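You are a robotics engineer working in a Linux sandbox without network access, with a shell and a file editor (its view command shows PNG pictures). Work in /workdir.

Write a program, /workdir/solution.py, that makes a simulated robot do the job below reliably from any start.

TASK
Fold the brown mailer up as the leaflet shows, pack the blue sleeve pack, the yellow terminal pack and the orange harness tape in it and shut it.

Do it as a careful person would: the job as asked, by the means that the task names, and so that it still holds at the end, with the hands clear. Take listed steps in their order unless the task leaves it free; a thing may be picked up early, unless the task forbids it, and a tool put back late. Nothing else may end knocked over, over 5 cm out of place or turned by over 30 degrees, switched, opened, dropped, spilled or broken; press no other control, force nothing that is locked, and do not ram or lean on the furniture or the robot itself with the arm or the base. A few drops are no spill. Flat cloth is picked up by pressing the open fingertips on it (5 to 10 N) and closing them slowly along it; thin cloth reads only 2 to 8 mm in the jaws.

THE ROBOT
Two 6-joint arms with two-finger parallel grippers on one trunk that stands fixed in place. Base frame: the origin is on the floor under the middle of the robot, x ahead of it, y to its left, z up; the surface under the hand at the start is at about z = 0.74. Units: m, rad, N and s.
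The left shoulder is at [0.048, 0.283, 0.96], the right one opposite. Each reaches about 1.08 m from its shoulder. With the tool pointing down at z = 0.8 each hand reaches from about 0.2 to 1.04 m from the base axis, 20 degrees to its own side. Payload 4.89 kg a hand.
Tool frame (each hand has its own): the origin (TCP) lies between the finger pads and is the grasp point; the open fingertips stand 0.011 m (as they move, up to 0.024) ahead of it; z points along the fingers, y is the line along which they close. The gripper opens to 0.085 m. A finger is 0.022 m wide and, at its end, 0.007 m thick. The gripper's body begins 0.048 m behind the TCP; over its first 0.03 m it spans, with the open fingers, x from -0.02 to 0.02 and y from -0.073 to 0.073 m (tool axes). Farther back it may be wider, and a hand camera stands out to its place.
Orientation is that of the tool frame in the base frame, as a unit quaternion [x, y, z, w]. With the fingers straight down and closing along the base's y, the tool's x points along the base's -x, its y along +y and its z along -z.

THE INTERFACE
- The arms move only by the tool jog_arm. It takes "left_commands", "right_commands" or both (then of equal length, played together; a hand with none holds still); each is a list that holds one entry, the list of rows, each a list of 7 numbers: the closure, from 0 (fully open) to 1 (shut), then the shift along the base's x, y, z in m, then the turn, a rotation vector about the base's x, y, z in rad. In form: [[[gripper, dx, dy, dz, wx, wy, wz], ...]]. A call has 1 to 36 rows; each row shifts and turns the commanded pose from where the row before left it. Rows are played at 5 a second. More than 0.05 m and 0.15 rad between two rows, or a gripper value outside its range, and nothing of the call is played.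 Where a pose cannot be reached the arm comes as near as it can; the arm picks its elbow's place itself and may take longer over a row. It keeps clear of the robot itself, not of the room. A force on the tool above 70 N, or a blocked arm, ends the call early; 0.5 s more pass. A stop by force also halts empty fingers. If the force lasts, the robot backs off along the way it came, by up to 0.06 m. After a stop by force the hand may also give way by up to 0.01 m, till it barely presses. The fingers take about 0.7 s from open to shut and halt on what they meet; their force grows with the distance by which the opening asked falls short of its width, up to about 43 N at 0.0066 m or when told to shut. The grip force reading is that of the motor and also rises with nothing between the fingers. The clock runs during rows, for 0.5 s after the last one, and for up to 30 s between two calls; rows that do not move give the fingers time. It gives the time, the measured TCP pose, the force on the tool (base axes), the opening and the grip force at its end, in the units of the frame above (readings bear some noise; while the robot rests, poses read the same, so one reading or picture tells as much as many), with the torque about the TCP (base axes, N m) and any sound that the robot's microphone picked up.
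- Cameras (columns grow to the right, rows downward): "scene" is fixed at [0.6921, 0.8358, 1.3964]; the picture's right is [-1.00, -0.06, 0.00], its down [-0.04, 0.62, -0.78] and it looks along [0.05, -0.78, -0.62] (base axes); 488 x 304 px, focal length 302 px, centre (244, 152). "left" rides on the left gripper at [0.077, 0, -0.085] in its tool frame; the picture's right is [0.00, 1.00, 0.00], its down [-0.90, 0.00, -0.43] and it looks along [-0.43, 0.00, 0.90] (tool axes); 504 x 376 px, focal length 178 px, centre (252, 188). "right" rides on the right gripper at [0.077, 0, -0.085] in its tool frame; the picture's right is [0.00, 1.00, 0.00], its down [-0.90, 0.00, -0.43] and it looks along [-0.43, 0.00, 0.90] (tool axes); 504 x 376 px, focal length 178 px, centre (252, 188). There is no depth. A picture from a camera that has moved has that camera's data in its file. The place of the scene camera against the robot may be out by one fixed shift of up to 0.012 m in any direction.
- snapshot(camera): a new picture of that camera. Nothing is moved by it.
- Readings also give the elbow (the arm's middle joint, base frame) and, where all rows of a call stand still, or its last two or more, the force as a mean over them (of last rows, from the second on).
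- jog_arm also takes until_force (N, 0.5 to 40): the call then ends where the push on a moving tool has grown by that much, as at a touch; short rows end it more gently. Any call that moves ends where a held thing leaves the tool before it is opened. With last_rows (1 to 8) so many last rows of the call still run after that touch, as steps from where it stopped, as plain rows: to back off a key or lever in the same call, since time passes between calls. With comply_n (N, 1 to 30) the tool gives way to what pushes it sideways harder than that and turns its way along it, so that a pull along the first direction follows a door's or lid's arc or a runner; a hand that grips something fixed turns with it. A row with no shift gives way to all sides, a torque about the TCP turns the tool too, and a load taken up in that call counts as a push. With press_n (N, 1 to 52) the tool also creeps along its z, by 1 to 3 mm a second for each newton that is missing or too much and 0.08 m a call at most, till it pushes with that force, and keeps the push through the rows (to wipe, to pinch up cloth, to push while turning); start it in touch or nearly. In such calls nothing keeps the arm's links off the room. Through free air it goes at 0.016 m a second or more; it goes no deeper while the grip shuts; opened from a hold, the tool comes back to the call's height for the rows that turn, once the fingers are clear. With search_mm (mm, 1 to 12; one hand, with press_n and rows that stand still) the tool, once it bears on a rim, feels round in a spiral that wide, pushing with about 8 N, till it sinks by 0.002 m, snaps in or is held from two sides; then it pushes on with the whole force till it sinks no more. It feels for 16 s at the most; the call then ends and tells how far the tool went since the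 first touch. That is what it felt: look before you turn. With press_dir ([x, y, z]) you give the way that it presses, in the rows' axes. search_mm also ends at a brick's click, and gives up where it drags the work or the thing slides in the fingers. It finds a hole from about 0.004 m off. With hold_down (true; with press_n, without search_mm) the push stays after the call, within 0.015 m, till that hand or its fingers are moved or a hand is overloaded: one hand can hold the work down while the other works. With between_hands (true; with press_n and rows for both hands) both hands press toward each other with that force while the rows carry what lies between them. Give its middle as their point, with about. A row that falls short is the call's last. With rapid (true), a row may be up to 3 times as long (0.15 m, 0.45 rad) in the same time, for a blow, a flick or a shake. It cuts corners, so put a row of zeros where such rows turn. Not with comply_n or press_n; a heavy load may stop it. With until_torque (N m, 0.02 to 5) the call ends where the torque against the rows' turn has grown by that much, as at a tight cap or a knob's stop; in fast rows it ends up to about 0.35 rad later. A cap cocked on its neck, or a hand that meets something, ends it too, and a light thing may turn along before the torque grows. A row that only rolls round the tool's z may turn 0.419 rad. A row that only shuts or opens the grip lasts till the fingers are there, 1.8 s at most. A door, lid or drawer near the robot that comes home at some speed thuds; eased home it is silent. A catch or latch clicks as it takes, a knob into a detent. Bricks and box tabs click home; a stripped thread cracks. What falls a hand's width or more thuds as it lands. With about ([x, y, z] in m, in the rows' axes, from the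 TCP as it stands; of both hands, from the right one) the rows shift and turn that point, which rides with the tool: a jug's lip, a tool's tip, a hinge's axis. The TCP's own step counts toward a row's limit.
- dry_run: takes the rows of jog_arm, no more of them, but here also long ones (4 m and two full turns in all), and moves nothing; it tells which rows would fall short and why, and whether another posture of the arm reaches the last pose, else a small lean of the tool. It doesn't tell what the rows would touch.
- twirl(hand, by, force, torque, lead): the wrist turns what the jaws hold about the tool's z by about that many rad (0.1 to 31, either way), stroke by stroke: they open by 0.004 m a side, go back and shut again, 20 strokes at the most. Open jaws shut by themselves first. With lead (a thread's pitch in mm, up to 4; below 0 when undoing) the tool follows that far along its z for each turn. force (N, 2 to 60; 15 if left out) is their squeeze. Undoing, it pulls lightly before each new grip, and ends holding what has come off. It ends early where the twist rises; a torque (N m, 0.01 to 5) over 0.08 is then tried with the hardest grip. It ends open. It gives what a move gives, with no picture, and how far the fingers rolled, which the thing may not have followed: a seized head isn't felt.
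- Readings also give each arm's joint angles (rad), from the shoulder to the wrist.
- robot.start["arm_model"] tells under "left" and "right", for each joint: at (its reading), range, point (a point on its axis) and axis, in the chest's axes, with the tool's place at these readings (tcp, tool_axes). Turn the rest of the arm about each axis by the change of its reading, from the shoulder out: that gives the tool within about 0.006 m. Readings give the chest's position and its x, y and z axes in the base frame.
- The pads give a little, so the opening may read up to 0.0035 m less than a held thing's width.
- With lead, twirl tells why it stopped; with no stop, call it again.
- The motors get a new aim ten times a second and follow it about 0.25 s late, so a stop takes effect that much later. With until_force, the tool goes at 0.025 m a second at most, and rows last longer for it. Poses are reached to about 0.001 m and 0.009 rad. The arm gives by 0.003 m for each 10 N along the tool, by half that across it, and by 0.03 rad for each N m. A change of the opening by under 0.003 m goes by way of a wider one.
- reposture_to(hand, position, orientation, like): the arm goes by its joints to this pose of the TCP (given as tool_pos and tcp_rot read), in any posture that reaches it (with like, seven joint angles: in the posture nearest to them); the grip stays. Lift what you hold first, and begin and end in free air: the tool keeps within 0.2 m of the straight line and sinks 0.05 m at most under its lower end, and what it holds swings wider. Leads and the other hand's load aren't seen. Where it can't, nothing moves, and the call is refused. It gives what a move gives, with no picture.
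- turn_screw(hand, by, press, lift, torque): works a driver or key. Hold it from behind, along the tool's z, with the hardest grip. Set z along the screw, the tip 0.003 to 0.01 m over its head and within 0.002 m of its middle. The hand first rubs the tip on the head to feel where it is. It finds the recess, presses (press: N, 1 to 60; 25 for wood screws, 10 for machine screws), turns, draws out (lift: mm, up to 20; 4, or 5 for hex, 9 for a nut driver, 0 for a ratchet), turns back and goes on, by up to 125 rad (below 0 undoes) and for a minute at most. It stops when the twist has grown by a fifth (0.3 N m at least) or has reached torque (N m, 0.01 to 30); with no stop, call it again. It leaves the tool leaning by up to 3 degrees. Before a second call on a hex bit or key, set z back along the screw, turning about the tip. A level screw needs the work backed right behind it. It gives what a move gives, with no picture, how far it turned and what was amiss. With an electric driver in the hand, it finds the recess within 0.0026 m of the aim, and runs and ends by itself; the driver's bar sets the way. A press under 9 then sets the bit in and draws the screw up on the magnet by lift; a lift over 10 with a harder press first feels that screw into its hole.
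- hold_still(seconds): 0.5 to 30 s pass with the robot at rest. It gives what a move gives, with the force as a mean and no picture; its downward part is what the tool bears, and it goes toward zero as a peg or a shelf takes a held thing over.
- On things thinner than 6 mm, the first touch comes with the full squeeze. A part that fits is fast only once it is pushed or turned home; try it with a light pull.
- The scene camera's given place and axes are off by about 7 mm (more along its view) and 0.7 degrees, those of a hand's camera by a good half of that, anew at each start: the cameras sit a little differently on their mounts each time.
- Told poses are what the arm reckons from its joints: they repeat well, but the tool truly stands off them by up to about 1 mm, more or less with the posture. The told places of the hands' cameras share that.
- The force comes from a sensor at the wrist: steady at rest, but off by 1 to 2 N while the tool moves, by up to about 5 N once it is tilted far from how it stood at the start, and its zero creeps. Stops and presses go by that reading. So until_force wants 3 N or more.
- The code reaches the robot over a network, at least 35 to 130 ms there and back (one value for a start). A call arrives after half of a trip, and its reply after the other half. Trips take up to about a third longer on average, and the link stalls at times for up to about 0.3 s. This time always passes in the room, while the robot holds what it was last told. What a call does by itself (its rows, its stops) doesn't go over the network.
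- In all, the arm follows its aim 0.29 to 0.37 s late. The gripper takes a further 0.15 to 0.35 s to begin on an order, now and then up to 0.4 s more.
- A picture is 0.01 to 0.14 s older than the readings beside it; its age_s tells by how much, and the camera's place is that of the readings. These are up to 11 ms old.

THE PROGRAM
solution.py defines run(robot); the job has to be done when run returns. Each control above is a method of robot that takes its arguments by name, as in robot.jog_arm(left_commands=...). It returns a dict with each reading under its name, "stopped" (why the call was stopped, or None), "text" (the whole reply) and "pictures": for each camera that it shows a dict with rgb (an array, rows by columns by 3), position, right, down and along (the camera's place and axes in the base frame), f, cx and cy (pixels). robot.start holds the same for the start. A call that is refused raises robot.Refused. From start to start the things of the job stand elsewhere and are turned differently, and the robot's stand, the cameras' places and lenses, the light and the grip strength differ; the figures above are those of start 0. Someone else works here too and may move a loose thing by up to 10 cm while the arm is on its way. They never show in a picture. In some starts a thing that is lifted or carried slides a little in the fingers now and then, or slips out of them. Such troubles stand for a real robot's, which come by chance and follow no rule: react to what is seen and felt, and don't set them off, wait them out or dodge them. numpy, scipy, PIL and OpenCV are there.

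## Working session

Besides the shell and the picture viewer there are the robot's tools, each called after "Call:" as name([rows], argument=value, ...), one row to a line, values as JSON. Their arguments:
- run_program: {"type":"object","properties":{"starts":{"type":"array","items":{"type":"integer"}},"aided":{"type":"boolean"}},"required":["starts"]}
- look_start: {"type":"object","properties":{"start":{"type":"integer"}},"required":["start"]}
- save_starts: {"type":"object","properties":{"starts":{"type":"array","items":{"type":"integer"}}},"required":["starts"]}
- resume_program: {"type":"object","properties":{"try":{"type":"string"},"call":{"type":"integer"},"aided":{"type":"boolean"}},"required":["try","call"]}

Start 0 reads:
t: 0.0
left_tool_pos: [0.6057, 0.2375, 1.0034]
left_tcp_rot: [0.0, 1.0, -0.001, 0.0]
left_force: [0.0, 0.0, 0.0]
left_ft_torque: [0.0, 0.0, 0.0]
left_grip_width: 0.0851
left_grip_force: 0.1
left_joint angles: [0.087, 0.211, 0.0, 1.696, 1.908, 1.569, 0.087]
left_elbow: [0.1488, 0.4049, 1.375]
right_tool_pos: [0.5872, -0.2781, 1.0388]
right_tcp_rot: [0.0, 1.0, 0.0, 0.0]
right_force: [0.0, 0.0, 0.0]
right_ft_torque: [0.0, 0.0, 0.0]
right_grip_width: 0.0851
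right_grip_force: 0.0
right_joint angles: [0.016, 0.12, 0.0, 1.712, 1.831, 1.571, 0.016]
right_elbow: [0.1101, -0.412, 1.3822]
chest position: [-0.0, -0.0001, 0.96]
chest axes: [[1.0, -0.0004, 0.0], [0.0004, 1.0, 0.0], [0.0, 0.0, 1.0]]
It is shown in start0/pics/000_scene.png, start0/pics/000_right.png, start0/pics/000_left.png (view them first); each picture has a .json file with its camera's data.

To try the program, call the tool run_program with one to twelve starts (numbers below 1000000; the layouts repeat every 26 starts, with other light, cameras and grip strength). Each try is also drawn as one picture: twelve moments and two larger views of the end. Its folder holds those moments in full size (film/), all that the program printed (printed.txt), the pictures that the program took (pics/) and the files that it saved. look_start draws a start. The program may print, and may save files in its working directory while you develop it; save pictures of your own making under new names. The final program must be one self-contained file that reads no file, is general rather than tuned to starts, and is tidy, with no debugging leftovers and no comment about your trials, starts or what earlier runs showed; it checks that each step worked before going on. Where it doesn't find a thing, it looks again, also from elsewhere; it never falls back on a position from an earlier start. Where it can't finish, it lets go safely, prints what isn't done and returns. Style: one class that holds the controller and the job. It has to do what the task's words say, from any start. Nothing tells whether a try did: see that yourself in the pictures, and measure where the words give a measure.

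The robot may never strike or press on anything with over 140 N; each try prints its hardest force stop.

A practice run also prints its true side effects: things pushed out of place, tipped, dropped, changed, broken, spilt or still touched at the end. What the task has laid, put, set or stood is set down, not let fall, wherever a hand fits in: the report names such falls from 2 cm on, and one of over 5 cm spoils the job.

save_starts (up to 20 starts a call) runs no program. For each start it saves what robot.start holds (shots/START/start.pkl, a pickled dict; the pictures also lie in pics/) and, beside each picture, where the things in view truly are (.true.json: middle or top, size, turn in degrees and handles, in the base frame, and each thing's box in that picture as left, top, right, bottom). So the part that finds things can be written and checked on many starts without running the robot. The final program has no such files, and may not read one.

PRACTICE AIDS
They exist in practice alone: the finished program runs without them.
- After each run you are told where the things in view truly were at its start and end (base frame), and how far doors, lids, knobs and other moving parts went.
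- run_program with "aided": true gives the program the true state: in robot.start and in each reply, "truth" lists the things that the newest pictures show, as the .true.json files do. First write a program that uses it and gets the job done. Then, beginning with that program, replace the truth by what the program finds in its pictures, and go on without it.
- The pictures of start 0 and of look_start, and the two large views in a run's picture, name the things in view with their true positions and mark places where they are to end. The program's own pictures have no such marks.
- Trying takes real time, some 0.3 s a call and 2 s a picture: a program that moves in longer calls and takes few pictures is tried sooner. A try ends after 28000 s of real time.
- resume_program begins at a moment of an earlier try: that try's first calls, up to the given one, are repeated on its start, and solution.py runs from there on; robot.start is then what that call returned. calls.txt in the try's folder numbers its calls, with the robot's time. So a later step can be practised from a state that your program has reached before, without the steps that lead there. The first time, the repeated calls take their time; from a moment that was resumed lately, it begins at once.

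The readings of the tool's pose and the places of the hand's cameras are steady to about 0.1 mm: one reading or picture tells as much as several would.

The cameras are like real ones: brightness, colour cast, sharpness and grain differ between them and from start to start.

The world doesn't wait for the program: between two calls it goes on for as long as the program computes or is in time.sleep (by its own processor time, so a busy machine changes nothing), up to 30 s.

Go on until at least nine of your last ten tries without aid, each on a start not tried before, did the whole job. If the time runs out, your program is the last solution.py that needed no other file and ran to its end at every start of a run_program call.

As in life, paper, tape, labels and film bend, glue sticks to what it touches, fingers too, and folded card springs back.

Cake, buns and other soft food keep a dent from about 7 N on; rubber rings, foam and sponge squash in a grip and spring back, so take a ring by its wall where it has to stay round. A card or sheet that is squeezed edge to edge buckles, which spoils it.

```bash
cd /workdir; ls -laR . | head -50; cat start0/pics/*.json; nproc; free -g
```

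```text
.:
total 16
drwxr-xr-x  4 agent agent 4096 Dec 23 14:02 .
drwxr-xr-x 22 root  root  4096 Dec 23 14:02 ..
drwxr-xr-x  2 agent agent 4096 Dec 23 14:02 pics
drwxr-xr-x  3 agent agent 4096 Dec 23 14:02 start0

./pics:
total 8
drwxr-xr-x 2 agent agent 4096 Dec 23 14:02 .
drwxr-xr-x 4 agent agent 4096 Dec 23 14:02 ..

./start0:
total 12
drwxr-xr-x 3 agent agent 4096 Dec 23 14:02 .
drwxr-xr-x 4 agent agent 4096 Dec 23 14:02 ..
drwxr-xr-x 2 agent agent 4096 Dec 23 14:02 pics

./start0/pics:
total 872
drwxr-xr-x 2 agent agent   4096 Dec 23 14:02 .
drwxr-xr-x 3 agent agent   4096 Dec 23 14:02 ..
-rw-r--r-- 1 agent agent    197 Jan  1  1970 000_left.json
-rw-r--r-- 1 agent agent 304356 Jan  1  1970 000_left.png
-rw-r--r-- 1 agent agent    197 Jan  1  1970 000_right.json
-rw-r--r-- 1 agent agent 307096 Jan  1  1970 000_right.png
-rw-r--r-- 1 agent agent    197 Jan  1  1970 000_scene.json
-rw-r--r-- 1 agent agent 254116 Jan  1  1970 000_scene.png
{"position": [0.5295, 0.2383, 1.0877], "right": [-0.0004, 1.0, -0.0003], "down": [0.9025, 0.0004, 0.4306], "along": [0.4306, -0.0001, -0.9025], "f": 178.1, "cx": 252.0, "cy": 188.0, "age_s": 0.039}{"position": [0.5102, -0.2777, 1.1233], "right": [-0.0005, 1.0, 0.0012], "down": [0.9025, -0.0001, 0.4308], "along": [0.4308, 0.0013, -0.9025], "f": 178.1, "cx": 252.0, "cy": 188.0, "age_s": 0.031}{"position": [0.6921, 0.8358, 1.3964], "right": [-0.998, -0.063, 0.0], "down": [-0.0391, 0.6205, -0.7833], "along": [0.0493, -0.7817, -0.6217], "f": 302.1, "cx": 244.0, "cy": 152.0, "age_s": 0.026}2
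               total        used        free      shared  buff/cache   available
Mem:               3           0           3           0           0           3
Swap:              0           0           0
```

View /workdir/start0/pics/000_scene.png

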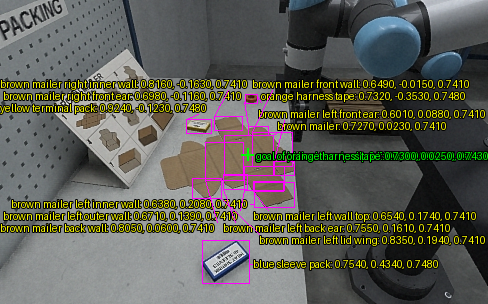

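View /workdir/start0/pics/000_right.png

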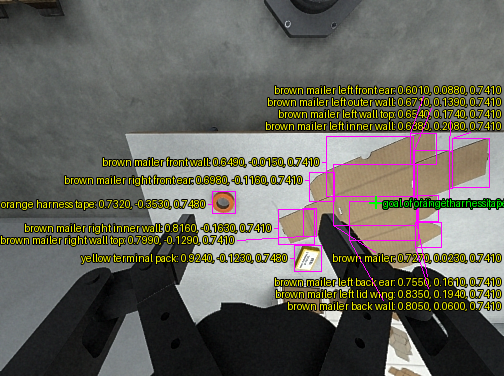

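View /workdir/start0/pics/000_left.png

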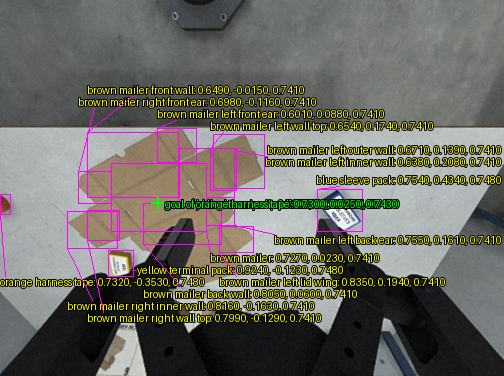

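Call:
save_starts(starts=[0,1,2,3,4,5,6,7,8,9,10,11,12])

```text
shots/0: start.pkl, pics/000_scene.true.json, pics/000_right.true.json, pics/000_left.true.json
shots/1: start.pkl, pics/000_scene.true.json, pics/000_right.true.json, pics/000_left.true.json
shots/2: start.pkl, pics/000_scene.true.json, pics/000_right.true.json, pics/000_left.true.json
shots/3: start.pkl, pics/000_scene.true.json, pics/000_right.true.json, pics/000_left.true.json
shots/4: start.pkl, pics/000_scene.true.json, pics/000_right.true.json, pics/000_left.true.json
shots/5: start.pkl, pics/000_scene.true.json, pics/000_right.true.json, pics/000_left.true.json
shots/6: start.pkl, pics/000_scene.true.json, pics/000_right.true.json, pics/000_left.true.json
shots/7: start.pkl, pics/000_scene.true.json, pics/000_right.true.json, pics/000_left.true.json
shots/8: start.pkl, pics/000_scene.true.json, pics/000_right.true.json, pics/000_left.true.json
shots/9: start.pkl, pics/000_scene.true.json, pics/000_right.true.json, pics/000_left.true.json
shots/10: start.pkl, pics/000_scene.true.json, pics/000_right.true.json, pics/000_left.true.json
shots/11: start.pkl, pics/000_scene.true.json, pics/000_right.true.json, pics/000_left.true.json
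shots/12: start.pkl, pics/000_scene.true.json, pics/000_right.true.json, pics/000_left.true.json
```

```bash
cd /workdir; ls -R shots/0; cat shots/0/pics/000_scene.true.json; echo; python3 -c "
import pickle
d=pickle.load(open('shots/0/start.pkl','rb'))
for k,v in d.items():
    if k!='pictures': print(k,v)
    else:
        for c,p in v.items(): print(c,{a:(b if a!='rgb' else b.shape) for a,b in p.items()})
"; python3 -V; pip list 2>/dev/null
```

```text
shots/0:
pics
start.pkl

shots/0/pics:
000_left.json
000_left.png
000_left.true.json
000_right.json
000_right.png
000_right.true.json
000_scene.json
000_scene.png
000_scene.true.json
{"time_s": 0.0, "things": [{"name": "brown mailer", "centre": [0.727, 0.023, 0.741], "size": [0.186, 0.103, 0.003], "yaw": -64.0, "tilt": 0, "foot_top_z": [0.74, 0.743], "box": [224, 135, 273, 175]}, {"name": "blue sleeve pack", "centre": [0.754, 0.434, 0.748], "size": [0.1, 0.052, 0.016], "yaw": 41.0, "tilt": 0, "foot_top_z": [0.74, 0.756], "box": [202, 240, 249, 283]}, {"name": "brown mailer inside", "top": [0.73, 0.025, 0.743], "size": [0.142, 0.076], "yaw": -64.0}, {"name": "yellow terminal pack", "centre": [0.924, -0.123, 0.748], "size": [0.08, 0.05, 0.016], "yaw": 168.0, "tilt": 0, "foot_top_z": [0.74, 0.756], "box": [186, 119, 211, 133]}, {"name": "orange harness tape", "centre": [0.732, -0.353, 0.748], "size": [0.054, 0.054, 0.016], "yaw": 7.0, "tilt": 0, "foot_top_z": [0.74, 0.756], "box": [245, 94, 257, 103]}, {"name": "brown mailer left inner wall", "centre": [0.638, 0.208, 0.741], "handles": [[0.626, 0.233, 0.741]], "moves": "turns", "axis": [0.9, 0.43, 0.0], "pivot": [0.653, 0.177, 0.741], "now": -0.0, "shut_open": [90.0, 0.0], "box": [254, 182, 294, 207]}, {"name": "brown mailer left wall top", "centre": [0.654, 0.174, 0.741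], "moves": "turns", "axis": [0.9, 0.43, 0.0], "pivot": [0.656, 0.171, 0.741], "now": -0.0, "shut_open": [90.0, 0.0], "box": [253, 181, 283, 191]}, {"name": "brown mailer left outer wall", "centre": [0.671, 0.139, 0.741], "moves": "turns", "axis": [0.9, 0.43, 0.0], "pivot": [0.686, 0.107, 0.741], "now": -0.0, "shut_open": [90.0, 0.0], "box": [244, 166, 284, 190]}, {"name": "brown mailer left front ear", "centre": [0.601, 0.088, 0.741], "handles": [[0.597, 0.104, 0.741]], "moves": "turns", "axis": [0.9, 0.43, 0.0], "pivot": [0.609, 0.066, 0.741], "now": -0.0, "shut_open": [90.0, 0.0], "box": [274, 161, 294, 175]}, {"name": "brown mailer left back ear", "centre": [0.755, 0.161, 0.741], "handles": [[0.745, 0.175, 0.741]], "moves": "turns", "axis": [0.9, 0.43, 0.0], "pivot": [0.767, 0.142, 0.741], "now": 0.0, "shut_open": [90.0, 0.0], "box": [223, 174, 247, 189]}, {"name": "brown mailer left lid wing", "centre": [0.835, 0.194, 0.741], "handles": [[0.831, 0.224, 0.741]], "moves": "turns", "axis": [0.9, 0.43, 0.0], "pivot": [0.845, 0.171, 0.741], "now": 0.0, "shut_open": [90.0, 0.0], "box": [192, 178, 221, 198]}, {"name": "brown mailer right front ear", "centre": [0.698, -0.116, 0.741], "handles": [[0.709, -0.129, 0.741]], "moves": "turns", "axis": [-0.9, -0.43, 0.0], "pivot": [0.686, -0.096, 0.741], "now": -0.0, "shut_open": [90.0, 0.0], "box": [248, 126, 268, 135]}, {"name": "brown mailer front wall", "centre": [0.649, -0.015, 0.741], "moves": "turns", "axis": [-0.43, 0.9, 0.0], "pivot": [0.68, 0.001, 0.741], "now": 0.0, "shut_open": [90.0, 0.0], "box": [252, 132, 292, 166]}, {"name": "brown mailer back wall", "centre": [0.805, 0.06, 0.741], "moves": "turns", "axis": [0.43, -0.9, 0.0], "pivot": [0.773, 0.045, 0.741], "now": -0.0, "shut_open": [90.0, 0.0], "box": [205, 142, 243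, 180]}, {"name": "brown mailer right inner wall", "centre": [0.816, -0.163, 0.741], "handles": [[0.827, -0.187, 0.741]], "moves": "turns", "axis": [-0.9, -0.43, 0.0], "pivot": [0.801, -0.131, 0.741], "now": -0.0, "shut_open": [90.0, 0.0], "box": [214, 116, 242, 130]}, {"name": "brown mailer right wall top", "centre": [0.799, -0.129, 0.741], "moves": "turns", "axis": [-0.9, -0.43, 0.0], "pivot": [0.798, -0.125, 0.741], "now": -0.0, "shut_open": [90.0, 0.0]}]}
stopped None
text t: 0.0
left_tool_pos: [0.6057, 0.2375, 1.0034]
left_tcp_rot: [0.0, 1.0, -0.001, 0.0]
left_force: [0.0, 0.0, 0.0]
left_ft_torque: [0.0, 0.0, 0.0]
left_grip_width: 0.0851
left_grip_force: 0.1
left_joint angles: [0.087, 0.211, 0.0, 1.696, 1.908, 1.569, 0.087]
left_elbow: [0.1488, 0.4049, 1.375]
right_tool_pos: [0.5872, -0.2781, 1.0388]
right_tcp_rot: [0.0, 1.0, 0.0, 0.0]
right_force: [0.0, 0.0, 0.0]
right_ft_torque: [0.0, 0.0, 0.0]
right_grip_width: 0.0851
right_grip_force: 0.0
right_joint angles: [0.016, 0.12, 0.0, 1.712, 1.831, 1.571, 0.016]
right_elbow: [0.1101, -0.412, 1.3822]
chest position: [-0.0, -0.0001, 0.96]
chest axes: [[1.0, -0.0004, 0.0], [0.0004, 1.0, 0.0], [0.0, 0.0, 1.0]]
t 0.0
left_tool_pos [0.6057, 0.2375, 1.0034]
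left_tcp_rot [0.0, 1.0, -0.001, 0.0]
left_force [0.0, 0.0, 0.0]
left_ft_torque [0.0, 0.0, 0.0]
left_grip_width 0.0851
left_grip_force 0.1
left_joint angles [0.087, 0.211, 0.0, 1.696, 1.908, 1.569, 0.087]
left_elbow [0.1488, 0.4049, 1.375]
right_tool_pos [0.5872, -0.2781, 1.0388]
right_tcp_rot [0.0, 1.0, 0.0, 0.0]
right_force [0.0, 0.0, 0.0]
right_ft_torque [0.0, 0.0, 0.0]
right_grip_width 0.0851
right_grip_force 0.0
right_joint angles [0.016, 0.12, 0.0, 1.712, 1.831, 1.571, 0.016]
right_elbow [0.1101, -0.412, 1.3822]
chest position [-0.0, -0.0001, 0.96]
chest axes [[1.0, -0.0004, 0.0], [0.0004, 1.0, 0.0], [0.0, 0.0, 1.0]]
scene {'position': array([0.6921, 0.8358, 1.3964]), 'right': array([-0.998, -0.063,  0.   ]), 'down': array([-0.0391,  0.6205, -0.7833]), 'along': array([ 0.0493, -0.7817, -0.6217]), 'f': 302.1, 'cx': 244.0, 'cy': 152.0, 'age_s': 0.026, 'rgb': (304, 488, 3)}
right {'position': array([ 0.5102, -0.2777,  1.1233]), 'right': array([-5.0e-04,  1.0e+00,  1.2e-03]), 'down': array([ 9.025e-01, -1.000e-04,  4.308e-01]), 'along': array([ 0.4308,  0.0013, -0.9025]), 'f': 178.1, 'cx': 252.0, 'cy': 188.0, 'age_s': 0.031, 'rgb': (376, 504, 3)}
left {'position': array([0.5295, 0.2383, 1.0877]), 'right': array([-4.e-04,  1.e+00, -3.e-04]), 'down': array([9.025e-01, 4.000e-04, 4.306e-01]), 'along': array([ 4.306e-01, -1.000e-04, -9.025e-01]), 'f': 178.1, 'cx': 252.0, 'cy': 188.0, 'age_s': 0.039, 'rgb': (376, 504, 3)}
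arm_model {'left': {'at': [0.08674, 0.21188, 0.0, 1.69646, 1.90834, 1.56975, 0.08657], 'range': [[-2.96706, 2.96706], [-1.65806, 1.95477], [0.0, 0.0], [0.03491, 2.86234], [-1.15192, 4.76475], [-2.96706, 2.96706], [-3.05433, 3.05433]], 'point': [[0.06, 0.42, 0.0], [0.0481, 0.2825, 0.0], [0.0481, 0.2825, 0.0], [0.1485, 0.4053, 0.4155], [0.5169, 0.3732, 0.2856], [0.5059, 0.2467, 0.2856], [0.6055, 0.238, 0.1856]], 'axis': [[0.0, 0.0, -1.0], [0.0866, 0.9962, 0.0], [0.0, 0.0, 0.0], [0.0866, 0.9962, 0.0], [-0.0866, -0.9962, 0.0], [0.9962, -0.0866, -0.0002], [0.0003, 0.0011, 1.0]], 'slides': [False, False, False, False, False, False, False], 'tcp': [0.6055, 0.2378, 0.0435], 'tool_axes': [[-1.0, 0.0002, 0.0003], [0.0002, 1.0, -0.0011], [-0.0003, -0.0011, -1.0]]}, 'right': {'at': [0.01553, 0.11956, 0.0, 1.71199, 1.83137, 1.57062, 0.01571], 'range': [[-2.96706, 2.96706], [-1.65806, 1.95477], [0.0, 0.0], [0.03491, 2.86234], [-1.15192, 4.76475], [-2.96706, 2.96706], [-3.05433, 3.05433]], 'point': [[0.06, -0.42, 0.0], [0.0579, -0.282, 0.0], [0.0579, -0.282, 0.0], [0.1106, -0.4122, 0.422], [0.4893, -0.4064, 0.3209], [0.4873, -0.2794, 0.3209], [0.5873, -0.2778, 0.2209]], 'axis': [[0.0, 0.0, 1.0], [-0.0155, 0.9999, 0.0], [0.0, 0.0, 0.0], [-0.0155, 0.9999, 0.0], [0.0155, -0.9999, 0.0], [-0.9999, -0.0155, 0.0002], [-0.0002, 0.0002, -1.0]], 'slides': [False, False, False, False, False, False, False], 'tcp': [0.5873, -0.2778, 0.0788], 'tool_axes': [[-1.0, 0.0003, 0.0002], [0.0003, 1.0, 0.0002], [-0.0002, 0.0002, -1.0]]}}
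Python 3.13.15
```

Call:
save_starts(starts=[13,14,15,16,17,18,19,20,21,22,23,24,25])

```text
shots/13: start.pkl, pics/000_scene.true.json, pics/000_right.true.json, pics/000_left.true.json
shots/14: start.pkl, pics/000_scene.true.json, pics/000_right.true.json, pics/000_left.true.json
shots/15: start.pkl, pics/000_scene.true.json, pics/000_right.true.json, pics/000_left.true.json
shots/16: start.pkl, pics/000_scene.true.json, pics/000_right.true.json, pics/000_left.true.json
shots/17: start.pkl, pics/000_scene.true.json, pics/000_right.true.json, pics/000_left.true.json
shots/18: start.pkl, pics/000_scene.true.json, pics/000_right.true.json, pics/000_left.true.json
shots/19: start.pkl, pics/000_scene.true.json, pics/000_right.true.json, pics/000_left.true.json
shots/20: start.pkl, pics/000_scene.true.json, pics/000_right.true.json, pics/000_left.true.json
shots/21: start.pkl, pics/000_scene.true.json, pics/000_right.true.json, pics/000_left.true.json
shots/22: start.pkl, pics/000_scene.true.json, pics/000_right.true.json, pics/000_left.true.json
shots/23: start.pkl, pics/000_scene.true.json, pics/000_right.true.json, pics/000_left.true.json
shots/24: start.pkl, pics/000_scene.true.json, pics/000_right.true.json, pics/000_left.true.json
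shots/25: start.pkl, pics/000_scene.true.json, pics/000_right.true.json, pics/000_left.true.json
```

```bash
cd /workdir; mkdir -p tools v; python3 -c "
import cv2,numpy as np,scipy
print(cv2.__version__,np.__version__,scipy.__version__)
for c in ['scene','left','right']:
    im=cv2.imread(f'shots/0/pics/000_{c}.png')
    cv2.imwrite(f'v/s0_{c}.png',cv2.resize(im,None,fx=3,fy=3,interpolation=cv2.INTER_CUBIC))
"; python3 -c "import mujoco" ; python3 -c "import matplotlib"; which gcc g++
```

```text
4.12.0 2.3.5 1.16.1Traceback (most recent call last):
  File "<string>", line 1, in <module>
    import matplotlib
ModuleNotFoundError: No module named 'matplotlib'
which: no gcc in (/usr/local/sbin:/usr/local/bin:/usr/sbin:/usr/bin:/sbin:/bin)
which: no g++ in (/usr/local/sbin:/usr/local/bin:/usr/sbin:/usr/bin:/sbin:/bin)
```

View /workdir/v/s0_scene.png

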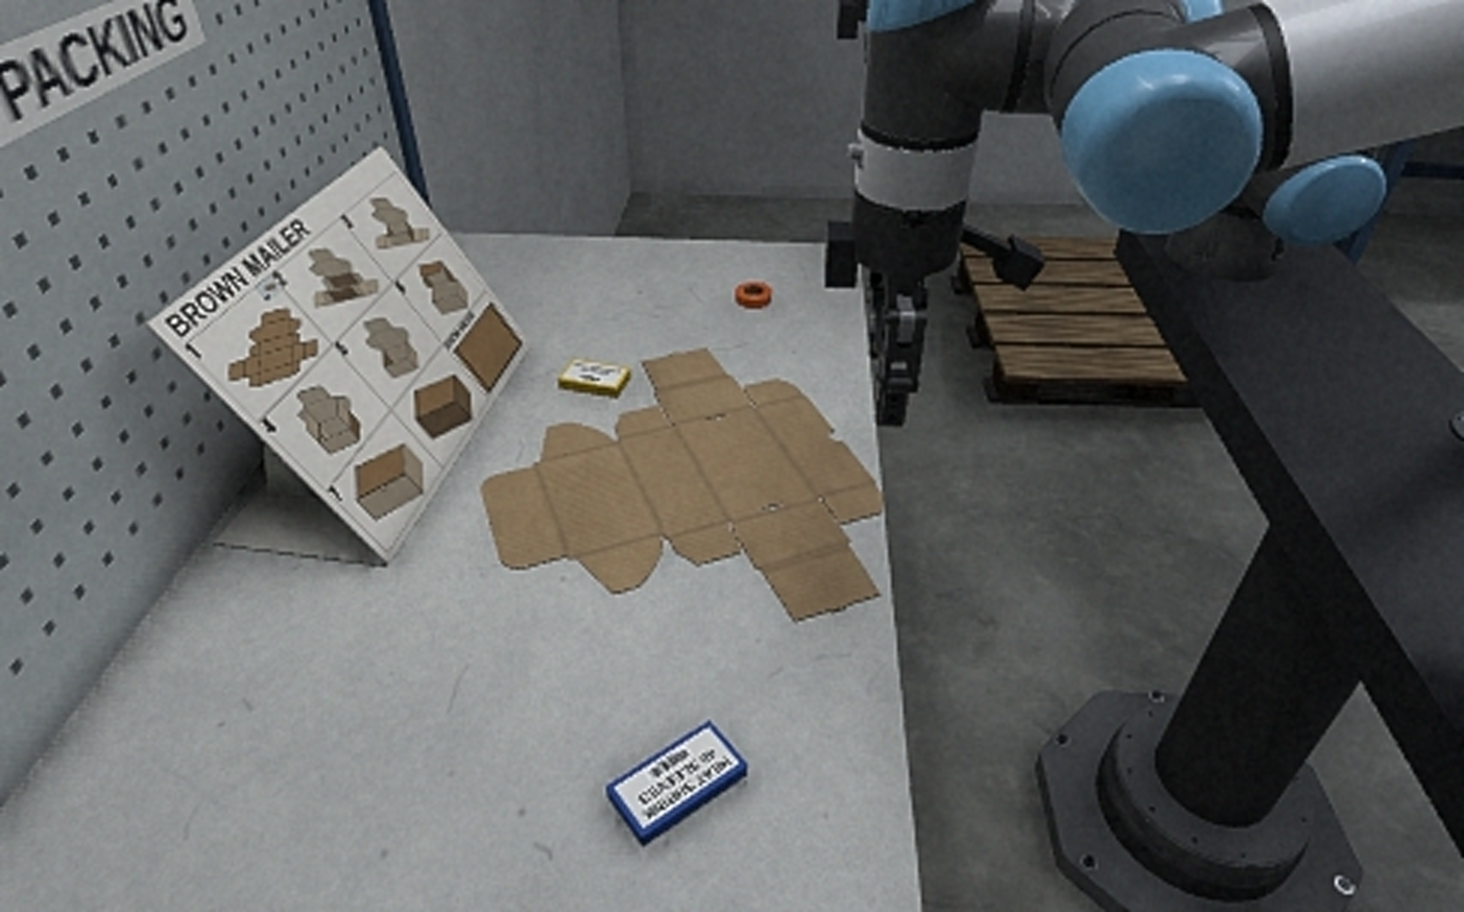

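View /workdir/v/s0_left.png

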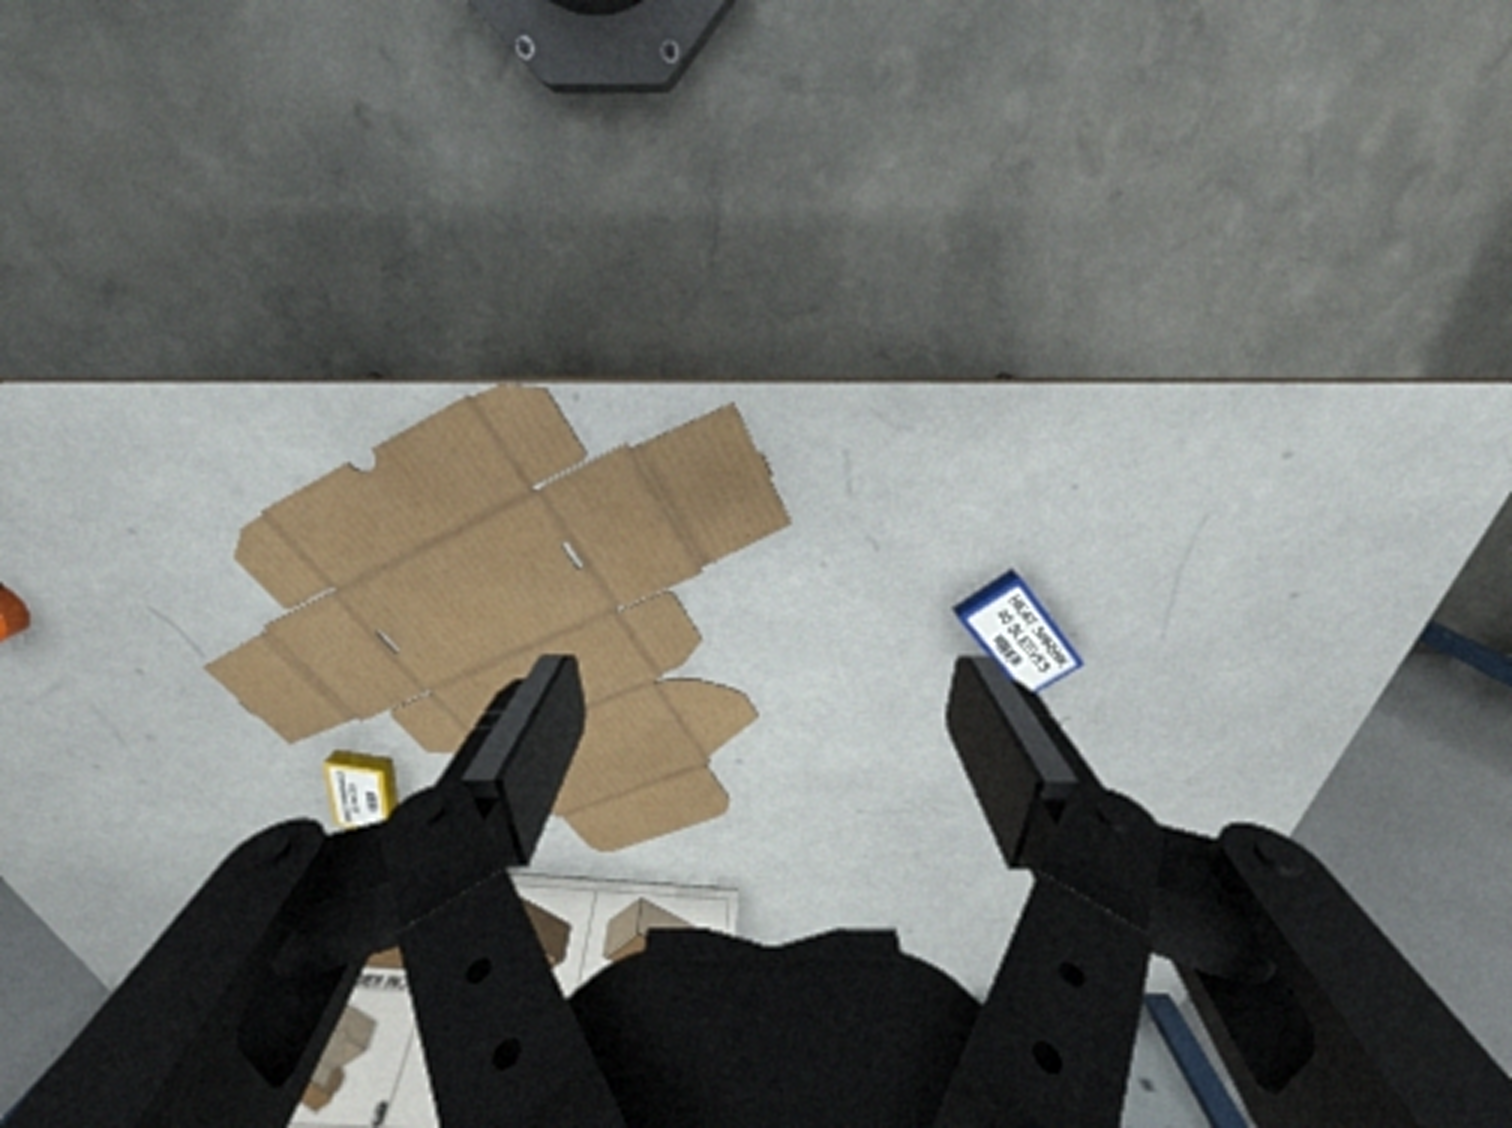

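View /workdir/v/s0_right.png

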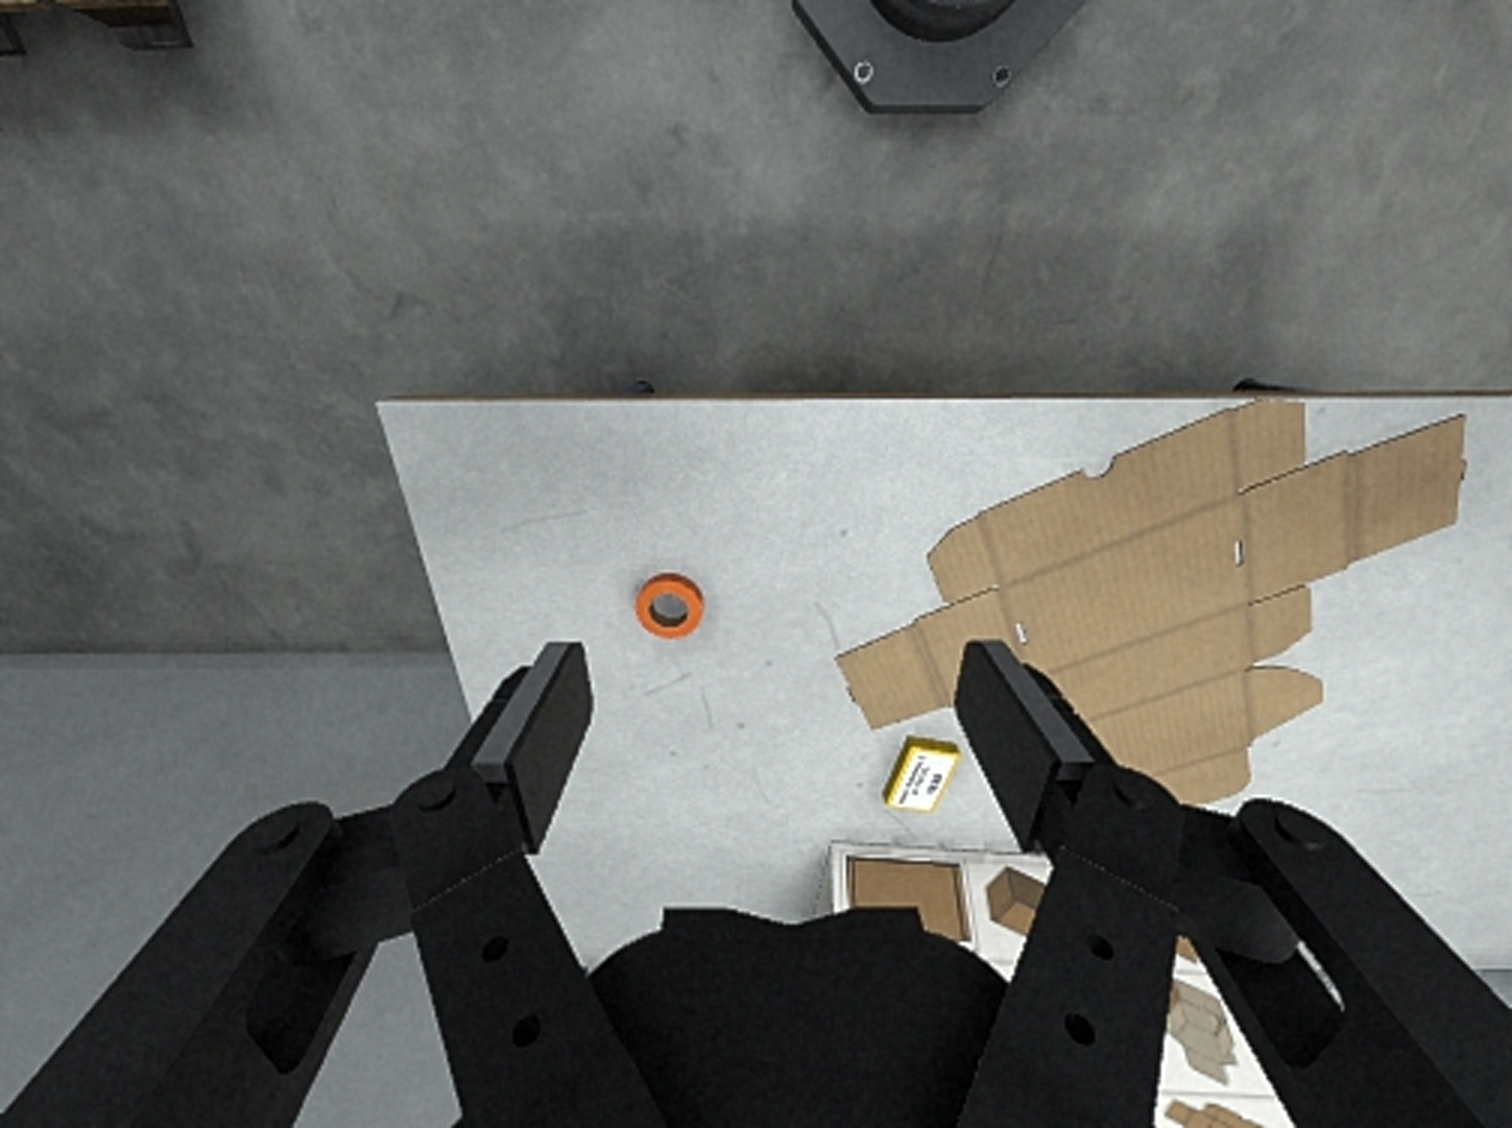

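```bash
cd /workdir; python3 -c "import mujoco; print(mujoco.__version__)"; python3 - <<'E'
import json,pickle,numpy as np,cv2
ims=[]
for s in range(26):
    T={}
    for c in ['scene','left','right']:
        for t in json.load(open(f'shots/{s}/pics/000_{c}.true.json'))['things']: T[t['name']]=t
    d=pickle.load(open(f'shots/{s}/start.pkl','rb'))
    print(s,d['pictures']['scene']['position'],d['pictures']['scene']['f'],d['pictures']['left']['f'],d['left_tool_pos'],d['right_tool_pos'],d['chest position'])
    for n,t in T.items():
        if 'size' in t and 'centre' in t: print('    ',n,t['centre'],t['size'],t['yaw'])
    im=cv2.imread(f'shots/{s}/pics/000_scene.png'); cv2.putText(im,str(s),(5,295),0,0.8,(0,255,255),2); ims.append(im)
while len(ims)<32: ims.append(ims[0]*0)
for k in range(2):
    cv2.imwrite(f'v/all{k}.png',np.vstack([np.hstack(ims[k*16+r*4:k*16+r*4+4]) for r in range(4 if k==0 else 3)]))
E
```

```text
3.10.0
0 [0.6921 0.8358 1.3964] 302.1 178.1 [0.6057, 0.2375, 1.0034] [0.5872, -0.2781, 1.0388] [-0.0, -0.0001, 0.96]
     brown mailer [0.727, 0.023, 0.741] [0.186, 0.103, 0.003] -64.0
     blue sleeve pack [0.754, 0.434, 0.748] [0.1, 0.052, 0.016] 41.0
     yellow terminal pack [0.924, -0.123, 0.748] [0.08, 0.05, 0.016] 168.0
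     orange harness tape [0.732, -0.353, 0.748] [0.054, 0.054, 0.016] 7.0
1 [0.6093 0.3019 1.6387] 388.6 178.1 [0.555, 0.0787, 1.0727] [0.481, -0.3515, 1.0649] [-0.0001, -0.0, 0.96]
     brown mailer [0.764, -0.126, 0.741] [0.186, 0.103, 0.003] -106.0
     blue sleeve pack [1.012, 0.083, 0.748] [0.1, 0.052, 0.016] 118.0
     yellow terminal pack [1.005, -0.354, 0.748] [0.08, 0.05, 0.016] 11.0
     orange harness tape [0.713, -0.513, 0.748] [0.054, 0.054, 0.016] -16.0
2 [0.5559 0.556  1.6045] 350.5 178.1 [0.5466, 0.1249, 1.0161] [0.6667, -0.3277, 1.0325] [-0.0, 0.0, 0.96]
     brown mailer [0.731, -0.042, 0.741] [0.186, 0.103, 0.003] -104.0
     blue sleeve pack [0.862, 0.287, 0.748] [0.1, 0.052, 0.016] -65.0
     yellow terminal pack [0.623, -0.355, 0.748] [0.08, 0.05, 0.016] -109.0
     orange harness tape [0.676, -0.494, 0.748] [0.054, 0.054, 0.016] 104.0
3 [0.5277 0.5917 1.5717] 315.9 178.1 [0.5551, 0.2531, 1.0779] [0.6175, -0.2491, 1.0729] [-0.0001, 0.0001, 0.96]
     brown mailer [0.724, 0.038, 0.741] [0.186, 0.103, 0.003] -112.0
     blue sleeve pack [0.675, 0.374, 0.748] [0.1, 0.052, 0.016] -159.0
     yellow terminal pack [0.652, -0.265, 0.748] [0.08, 0.05, 0.016] -108.0
     orange harness tape [0.833, -0.218, 0.748] [0.054, 0.054, 0.016] -38.0
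4 [0.5761 0.4995 1.5449] 341.6 178.1 [0.5634, 0.2023, 1.0513] [0.6544, -0.4105, 0.9903] [0.0001, -0.0, 0.9601]
     brown mailer [0.788, -0.049, 0.741] [0.186, 0.103, 0.003] -53.0
     blue sleeve pack [0.876, 0.299, 0.748] [0.1, 0.052, 0.016] -41.0
     yellow terminal pack [0.927, -0.375, 0.748] [0.08, 0.05, 0.016] -172.0
     orange harness tape [0.777, -0.291, 0.748] [0.054, 0.054, 0.016] 98.0
5 [ 0.1693 -0.8276  2.2737] 417.6 178.1 [0.586, 0.2296, 0.987] [0.705, -0.3007, 1.0338] [0.0, -0.0, 0.9601]
     brown mailer [0.741, -0.001, 0.741] [0.186, 0.103, 0.003] -54.0
     blue sleeve pack [0.762, 0.284, 0.748] [0.1, 0.052, 0.016] -112.0
     yellow terminal pack [0.68, -0.233, 0.748] [0.08, 0.05, 0.016] -70.0
     orange harness tape [0.66, -0.376, 0.748] [0.054, 0.054, 0.016] -72.0
6 [ 0.5699 -0.8499  1.8937] 394.2 178.1 [0.6344, 0.11, 0.9847] [0.5834, -0.4574, 1.0503] [0.0001, -0.0, 0.96]
     brown mailer [0.738, -0.083, 0.741] [0.186, 0.103, 0.003] -84.0
     blue sleeve pack [0.763, 0.316, 0.748] [0.1, 0.052, 0.016] -154.0
     yellow terminal pack [0.846, -0.463, 0.748] [0.08, 0.05, 0.016] 12.0
     orange harness tape [0.714, -0.407, 0.748] [0.054, 0.054, 0.016] -173.0
7 [ 0.7303 -0.7439  1.3774] 318.6 178.1 [0.6304, 0.3093, 1.0014] [0.5285, -0.1863, 1.0797] [0.0001, 0.0, 0.9603]
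     brown mailer [0.745, 0.041, 0.741] [0.186, 0.103, 0.003] -125.0
     blue sleeve pack [0.658, 0.361, 0.748] [0.1, 0.052, 0.016] 86.0
     yellow terminal pack [0.83, -0.337, 0.748] [0.08, 0.05, 0.016] 24.0
     orange harness tape [0.841, -0.234, 0.748] [0.054, 0.054, 0.016] 50.0
8 [0.6215 0.7844 1.3637] 367.2 178.1 [0.5139, 0.2239, 1.0217] [0.6156, -0.316, 0.9793] [-0.0, 0.0, 0.96]
     brown mailer [0.751, 0.061, 0.741] [0.186, 0.103, 0.003] -109.0
     blue sleeve pack [0.899, 0.35, 0.748] [0.1, 0.052, 0.016] -35.0
     yellow terminal pack [0.876, -0.245, 0.748] [0.08, 0.05, 0.016] 12.0
     orange harness tape [0.751, -0.292, 0.748] [0.054, 0.054, 0.016] -158.0
9 [ 0.6336 -0.7909  1.5776] 285.5 178.1 [0.5575, 0.057, 1.0247] [0.563, -0.4168, 1.0219] [0.0001, -0.0001, 0.9599]
     brown mailer [0.772, -0.196, 0.741] [0.186, 0.103, 0.003] 127.0
     blue sleeve pack [0.915, 0.026, 0.748] [0.1, 0.052, 0.016] 148.0
     yellow terminal pack [0.709, -0.593, 0.748] [0.08, 0.05, 0.016] -173.0
     orange harness tape [1.004, -0.521, 0.748] [0.054, 0.054, 0.016] 103.0
10 [0.6709 0.8027 1.4643] 309.7 178.1 [0.5722, 0.2706, 1.0274] [0.6306, -0.2188, 1.022] [0.0002, -0.0001, 0.96]
     brown mailer [0.714, 0.111, 0.741] [0.186, 0.103, 0.003] -100.0
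     blue sleeve pack [0.761, 0.471, 0.748] [0.1, 0.052, 0.016] 88.0
     yellow terminal pack [0.705, -0.299, 0.748] [0.08, 0.05, 0.016] 55.0
     orange harness tape [0.948, -0.112, 0.748] [0.054, 0.054, 0.016] 75.0
11 [0.648  0.616  1.4545] 328.9 178.1 [0.5502, 0.2276, 1.0683] [0.646, -0.3673, 1.0627] [0.0002, -0.0001, 0.96]
     brown mailer [0.731, -0.026, 0.741] [0.186, 0.103, 0.003] -103.0
     blue sleeve pack [0.819, 0.307, 0.748] [0.1, 0.052, 0.016] 158.0
     yellow terminal pack [0.742, -0.363, 0.748] [0.08, 0.05, 0.016] 141.0
     orange harness tape [0.939, -0.245, 0.748] [0.054, 0.054, 0.016] 139.0
12 [ 0.6704 -0.5031  1.6034] 293.9 178.1 [0.5327, 0.1742, 0.9998] [0.5204, -0.2072, 1.075] [-0.0, -0.0001, 0.96]
     brown mailer [0.725, 0.045, 0.741] [0.186, 0.103, 0.003] -79.0
     blue sleeve pack [0.782, 0.357, 0.748] [0.1, 0.052, 0.016] -61.0
     yellow terminal pack [0.887, -0.32, 0.748] [0.08, 0.05, 0.016] -3.0
     orange harness tape [0.628, -0.164, 0.748] [0.054, 0.054, 0.016] 85.0
13 [ 0.5614 -0.7084  1.569 ] 318.7 178.1 [0.5589, 0.0455, 1.0757] [0.4844, -0.3631, 1.05] [0.0, -0.0, 0.9599]
     brown mailer [0.733, -0.17, 0.741] [0.186, 0.103, 0.003] -97.0
     blue sleeve pack [0.82, 0.227, 0.748] [0.1, 0.052, 0.016] -88.0
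     yellow terminal pack [0.869, -0.369, 0.748] [0.08, 0.05, 0.016] 10.0
     orange harness tape [0.633, -0.385, 0.748] [0.054, 0.054, 0.016] 61.0
14 [0.076 0.889 1.521] 417.6 178.1 [0.5294, 0.1838, 1.0257] [0.7005, -0.2614, 0.9892] [0.0, 0.0, 0.9601]
     brown mailer [0.723, 0.027, 0.741] [0.186, 0.103, 0.003] -68.0
     blue sleeve pack [0.99, 0.336, 0.748] [0.1, 0.052, 0.016] -35.0
     yellow terminal pack [0.902, -0.186, 0.748] [0.08, 0.05, 0.016] 57.0
     orange harness tape [0.696, -0.337, 0.748] [0.054, 0.054, 0.016] 41.0
15 [ 0.3983 -1.1789  1.5453] 417.6 178.1 [0.6614, 0.1939, 1.0224] [0.687, -0.3422, 1.0285] [-0.0001, -0.0001, 0.9601]
     brown mailer [0.867, -0.007, 0.741] [0.186, 0.103, 0.003] 61.0
     blue sleeve pack [0.79, 0.284, 0.748] [0.1, 0.052, 0.016] 91.0
     yellow terminal pack [0.739, -0.364, 0.748] [0.08, 0.05, 0.016] 156.0
     orange harness tape [0.687, -0.477, 0.748] [0.054, 0.054, 0.016] 146.0
16 [ 0.441  -0.8229  1.807 ] 417.6 178.1 [0.6726, 0.2412, 1.009] [0.5375, -0.3108, 1.0013] [-0.0, 0.0001, 0.96]
     brown mailer [0.858, -0.061, 0.741] [0.186, 0.103, 0.003] 120.0
     blue sleeve pack [0.936, 0.318, 0.748] [0.1, 0.052, 0.016] -115.0
     yellow terminal pack [0.837, -0.354, 0.748] [0.08, 0.05, 0.016] 96.0
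     orange harness tape [0.751, -0.36, 0.748] [0.054, 0.054, 0.016] -144.0
17 [ 0.2324 -0.3573  1.6103] 324.4 178.1 [0.6804, 0.2476, 1.0459] [0.6881, -0.3917, 1.0149] [0.0002, -0.0001, 0.9598]
     brown mailer [0.696, -0.021, 0.741] [0.186, 0.103, 0.003] -89.0
     blue sleeve pack [0.676, 0.415, 0.748] [0.1, 0.052, 0.016] 129.0
     yellow terminal pack [0.832, -0.243, 0.748] [0.08, 0.05, 0.016] 36.0
     orange harness tape [0.677, -0.351, 0.748] [0.054, 0.054, 0.016] 63.0
18 [0.6685 0.6159 1.5873] 417.3 178.1 [0.5124, 0.226, 1.0513] [0.5426, -0.272, 1.0459] [-0.0001, 0.0001, 0.9601]
     brown mailer [0.73, -0.014, 0.741] [0.186, 0.103, 0.003] -90.0
     blue sleeve pack [0.973, 0.308, 0.748] [0.1, 0.052, 0.016] 7.0
     yellow terminal pack [0.853, -0.217, 0.748] [0.08, 0.05, 0.016] 128.0
     orange harness tape [0.625, -0.249, 0.748] [0.054, 0.054, 0.016] -116.0
19 [ 0.5238 -0.7309  1.3472] 354.0 178.1 [0.5301, 0.1819, 1.0193] [0.6523, -0.1992, 1.0728] [0.0001, 0.0, 0.9599]
     brown mailer [0.729, 0.057, 0.741] [0.186, 0.103, 0.003] -113.0
     blue sleeve pack [0.907, 0.381, 0.748] [0.1, 0.052, 0.016] -17.0
     yellow terminal pack [0.767, -0.278, 0.748] [0.08, 0.05, 0.016] 27.0
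     orange harness tape [0.637, -0.253, 0.748] [0.054, 0.054, 0.016] -8.0
20 [ 0.6193 -0.8782  1.5567] 307.2 178.1 [0.6467, 0.0493, 0.9769] [0.6161, -0.4917, 1.0623] [-0.0001, -0.0001, 0.96]
     brown mailer [0.817, -0.171, 0.741] [0.186, 0.103, 0.003] 124.0
     blue sleeve pack [0.832, 0.104, 0.748] [0.1, 0.052, 0.016] 170.0
     yellow terminal pack [0.791, -0.446, 0.748] [0.08, 0.05, 0.016] 172.0
     orange harness tape [0.743, -0.576, 0.748] [0.054, 0.054, 0.016] 60.0
21 [0.3855 0.6491 1.4192] 343.8 178.1 [0.5357, 0.165, 1.0502] [0.6845, -0.3366, 0.9815] [0.0, 0.0001, 0.96]
     brown mailer [0.717, -0.024, 0.741] [0.186, 0.103, 0.003] -84.0
     blue sleeve pack [0.796, 0.4, 0.748] [0.1, 0.052, 0.016] 132.0
     yellow terminal pack [0.835, -0.436, 0.748] [0.08, 0.05, 0.016] -148.0
     orange harness tape [0.88, -0.278, 0.748] [0.054, 0.054, 0.016] 21.0
22 [0.5126 0.6508 1.4106] 328.2 178.1 [0.5486, 0.118, 1.0659] [0.5283, -0.2732, 1.0543] [0.0001, -0.0001, 0.9602]
     brown mailer [0.741, -0.048, 0.741] [0.186, 0.103, 0.003] -110.0
     blue sleeve pack [0.738, 0.305, 0.748] [0.1, 0.052, 0.016] 146.0
     yellow terminal pack [0.701, -0.337, 0.748] [0.08, 0.05, 0.016] 172.0
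     orange harness tape [0.882, -0.363, 0.748] [0.054, 0.054, 0.016] 42.0
23 [ 0.6859 -0.6992  1.4075] 304.3 178.1 [0.6558, 0.2261, 1.0555] [0.5056, -0.2422, 1.0389] [0.0002, 0.0001, 0.96]
     brown mailer [0.729, 0.012, 0.741] [0.186, 0.103, 0.003] -79.0
     blue sleeve pack [0.847, 0.343, 0.748] [0.1, 0.052, 0.016] 155.0
     yellow terminal pack [0.785, -0.329, 0.748] [0.08, 0.05, 0.016] 106.0
     orange harness tape [0.894, -0.223, 0.748] [0.054, 0.054, 0.016] 169.0
24 [ 0.3445 -0.401   1.5873] 292.3 178.1 [0.6221, 0.2378, 0.9847] [0.6844, -0.3554, 1.0244] [-0.0001, -0.0, 0.9599]
     brown mailer [0.729, 0.033, 0.741] [0.186, 0.103, 0.003] -71.0
     blue sleeve pack [0.873, 0.346, 0.748] [0.1, 0.052, 0.016] -65.0
     yellow terminal pack [0.896, -0.296, 0.748] [0.08, 0.05, 0.016] 107.0
     orange harness tape [0.709, -0.341, 0.748] [0.054, 0.054, 0.016] -122.0
25 [0.6755 0.5768 1.5415] 370.3 178.1 [0.6545, 0.21, 1.001] [0.6853, -0.3553, 1.0307] [0.0001, -0.0, 0.9601]
     brown mailer [0.727, -0.073, 0.741] [0.186, 0.103, 0.003] -80.0
     blue sleeve pack [0.916, 0.247, 0.748] [0.1, 0.052, 0.016] 158.0
     yellow terminal pack [0.919, -0.292, 0.748] [0.08, 0.05, 0.016] 113.0
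     orange harness tape [0.706, -0.461, 0.748] [0.054, 0.054, 0.016] -86.0
```

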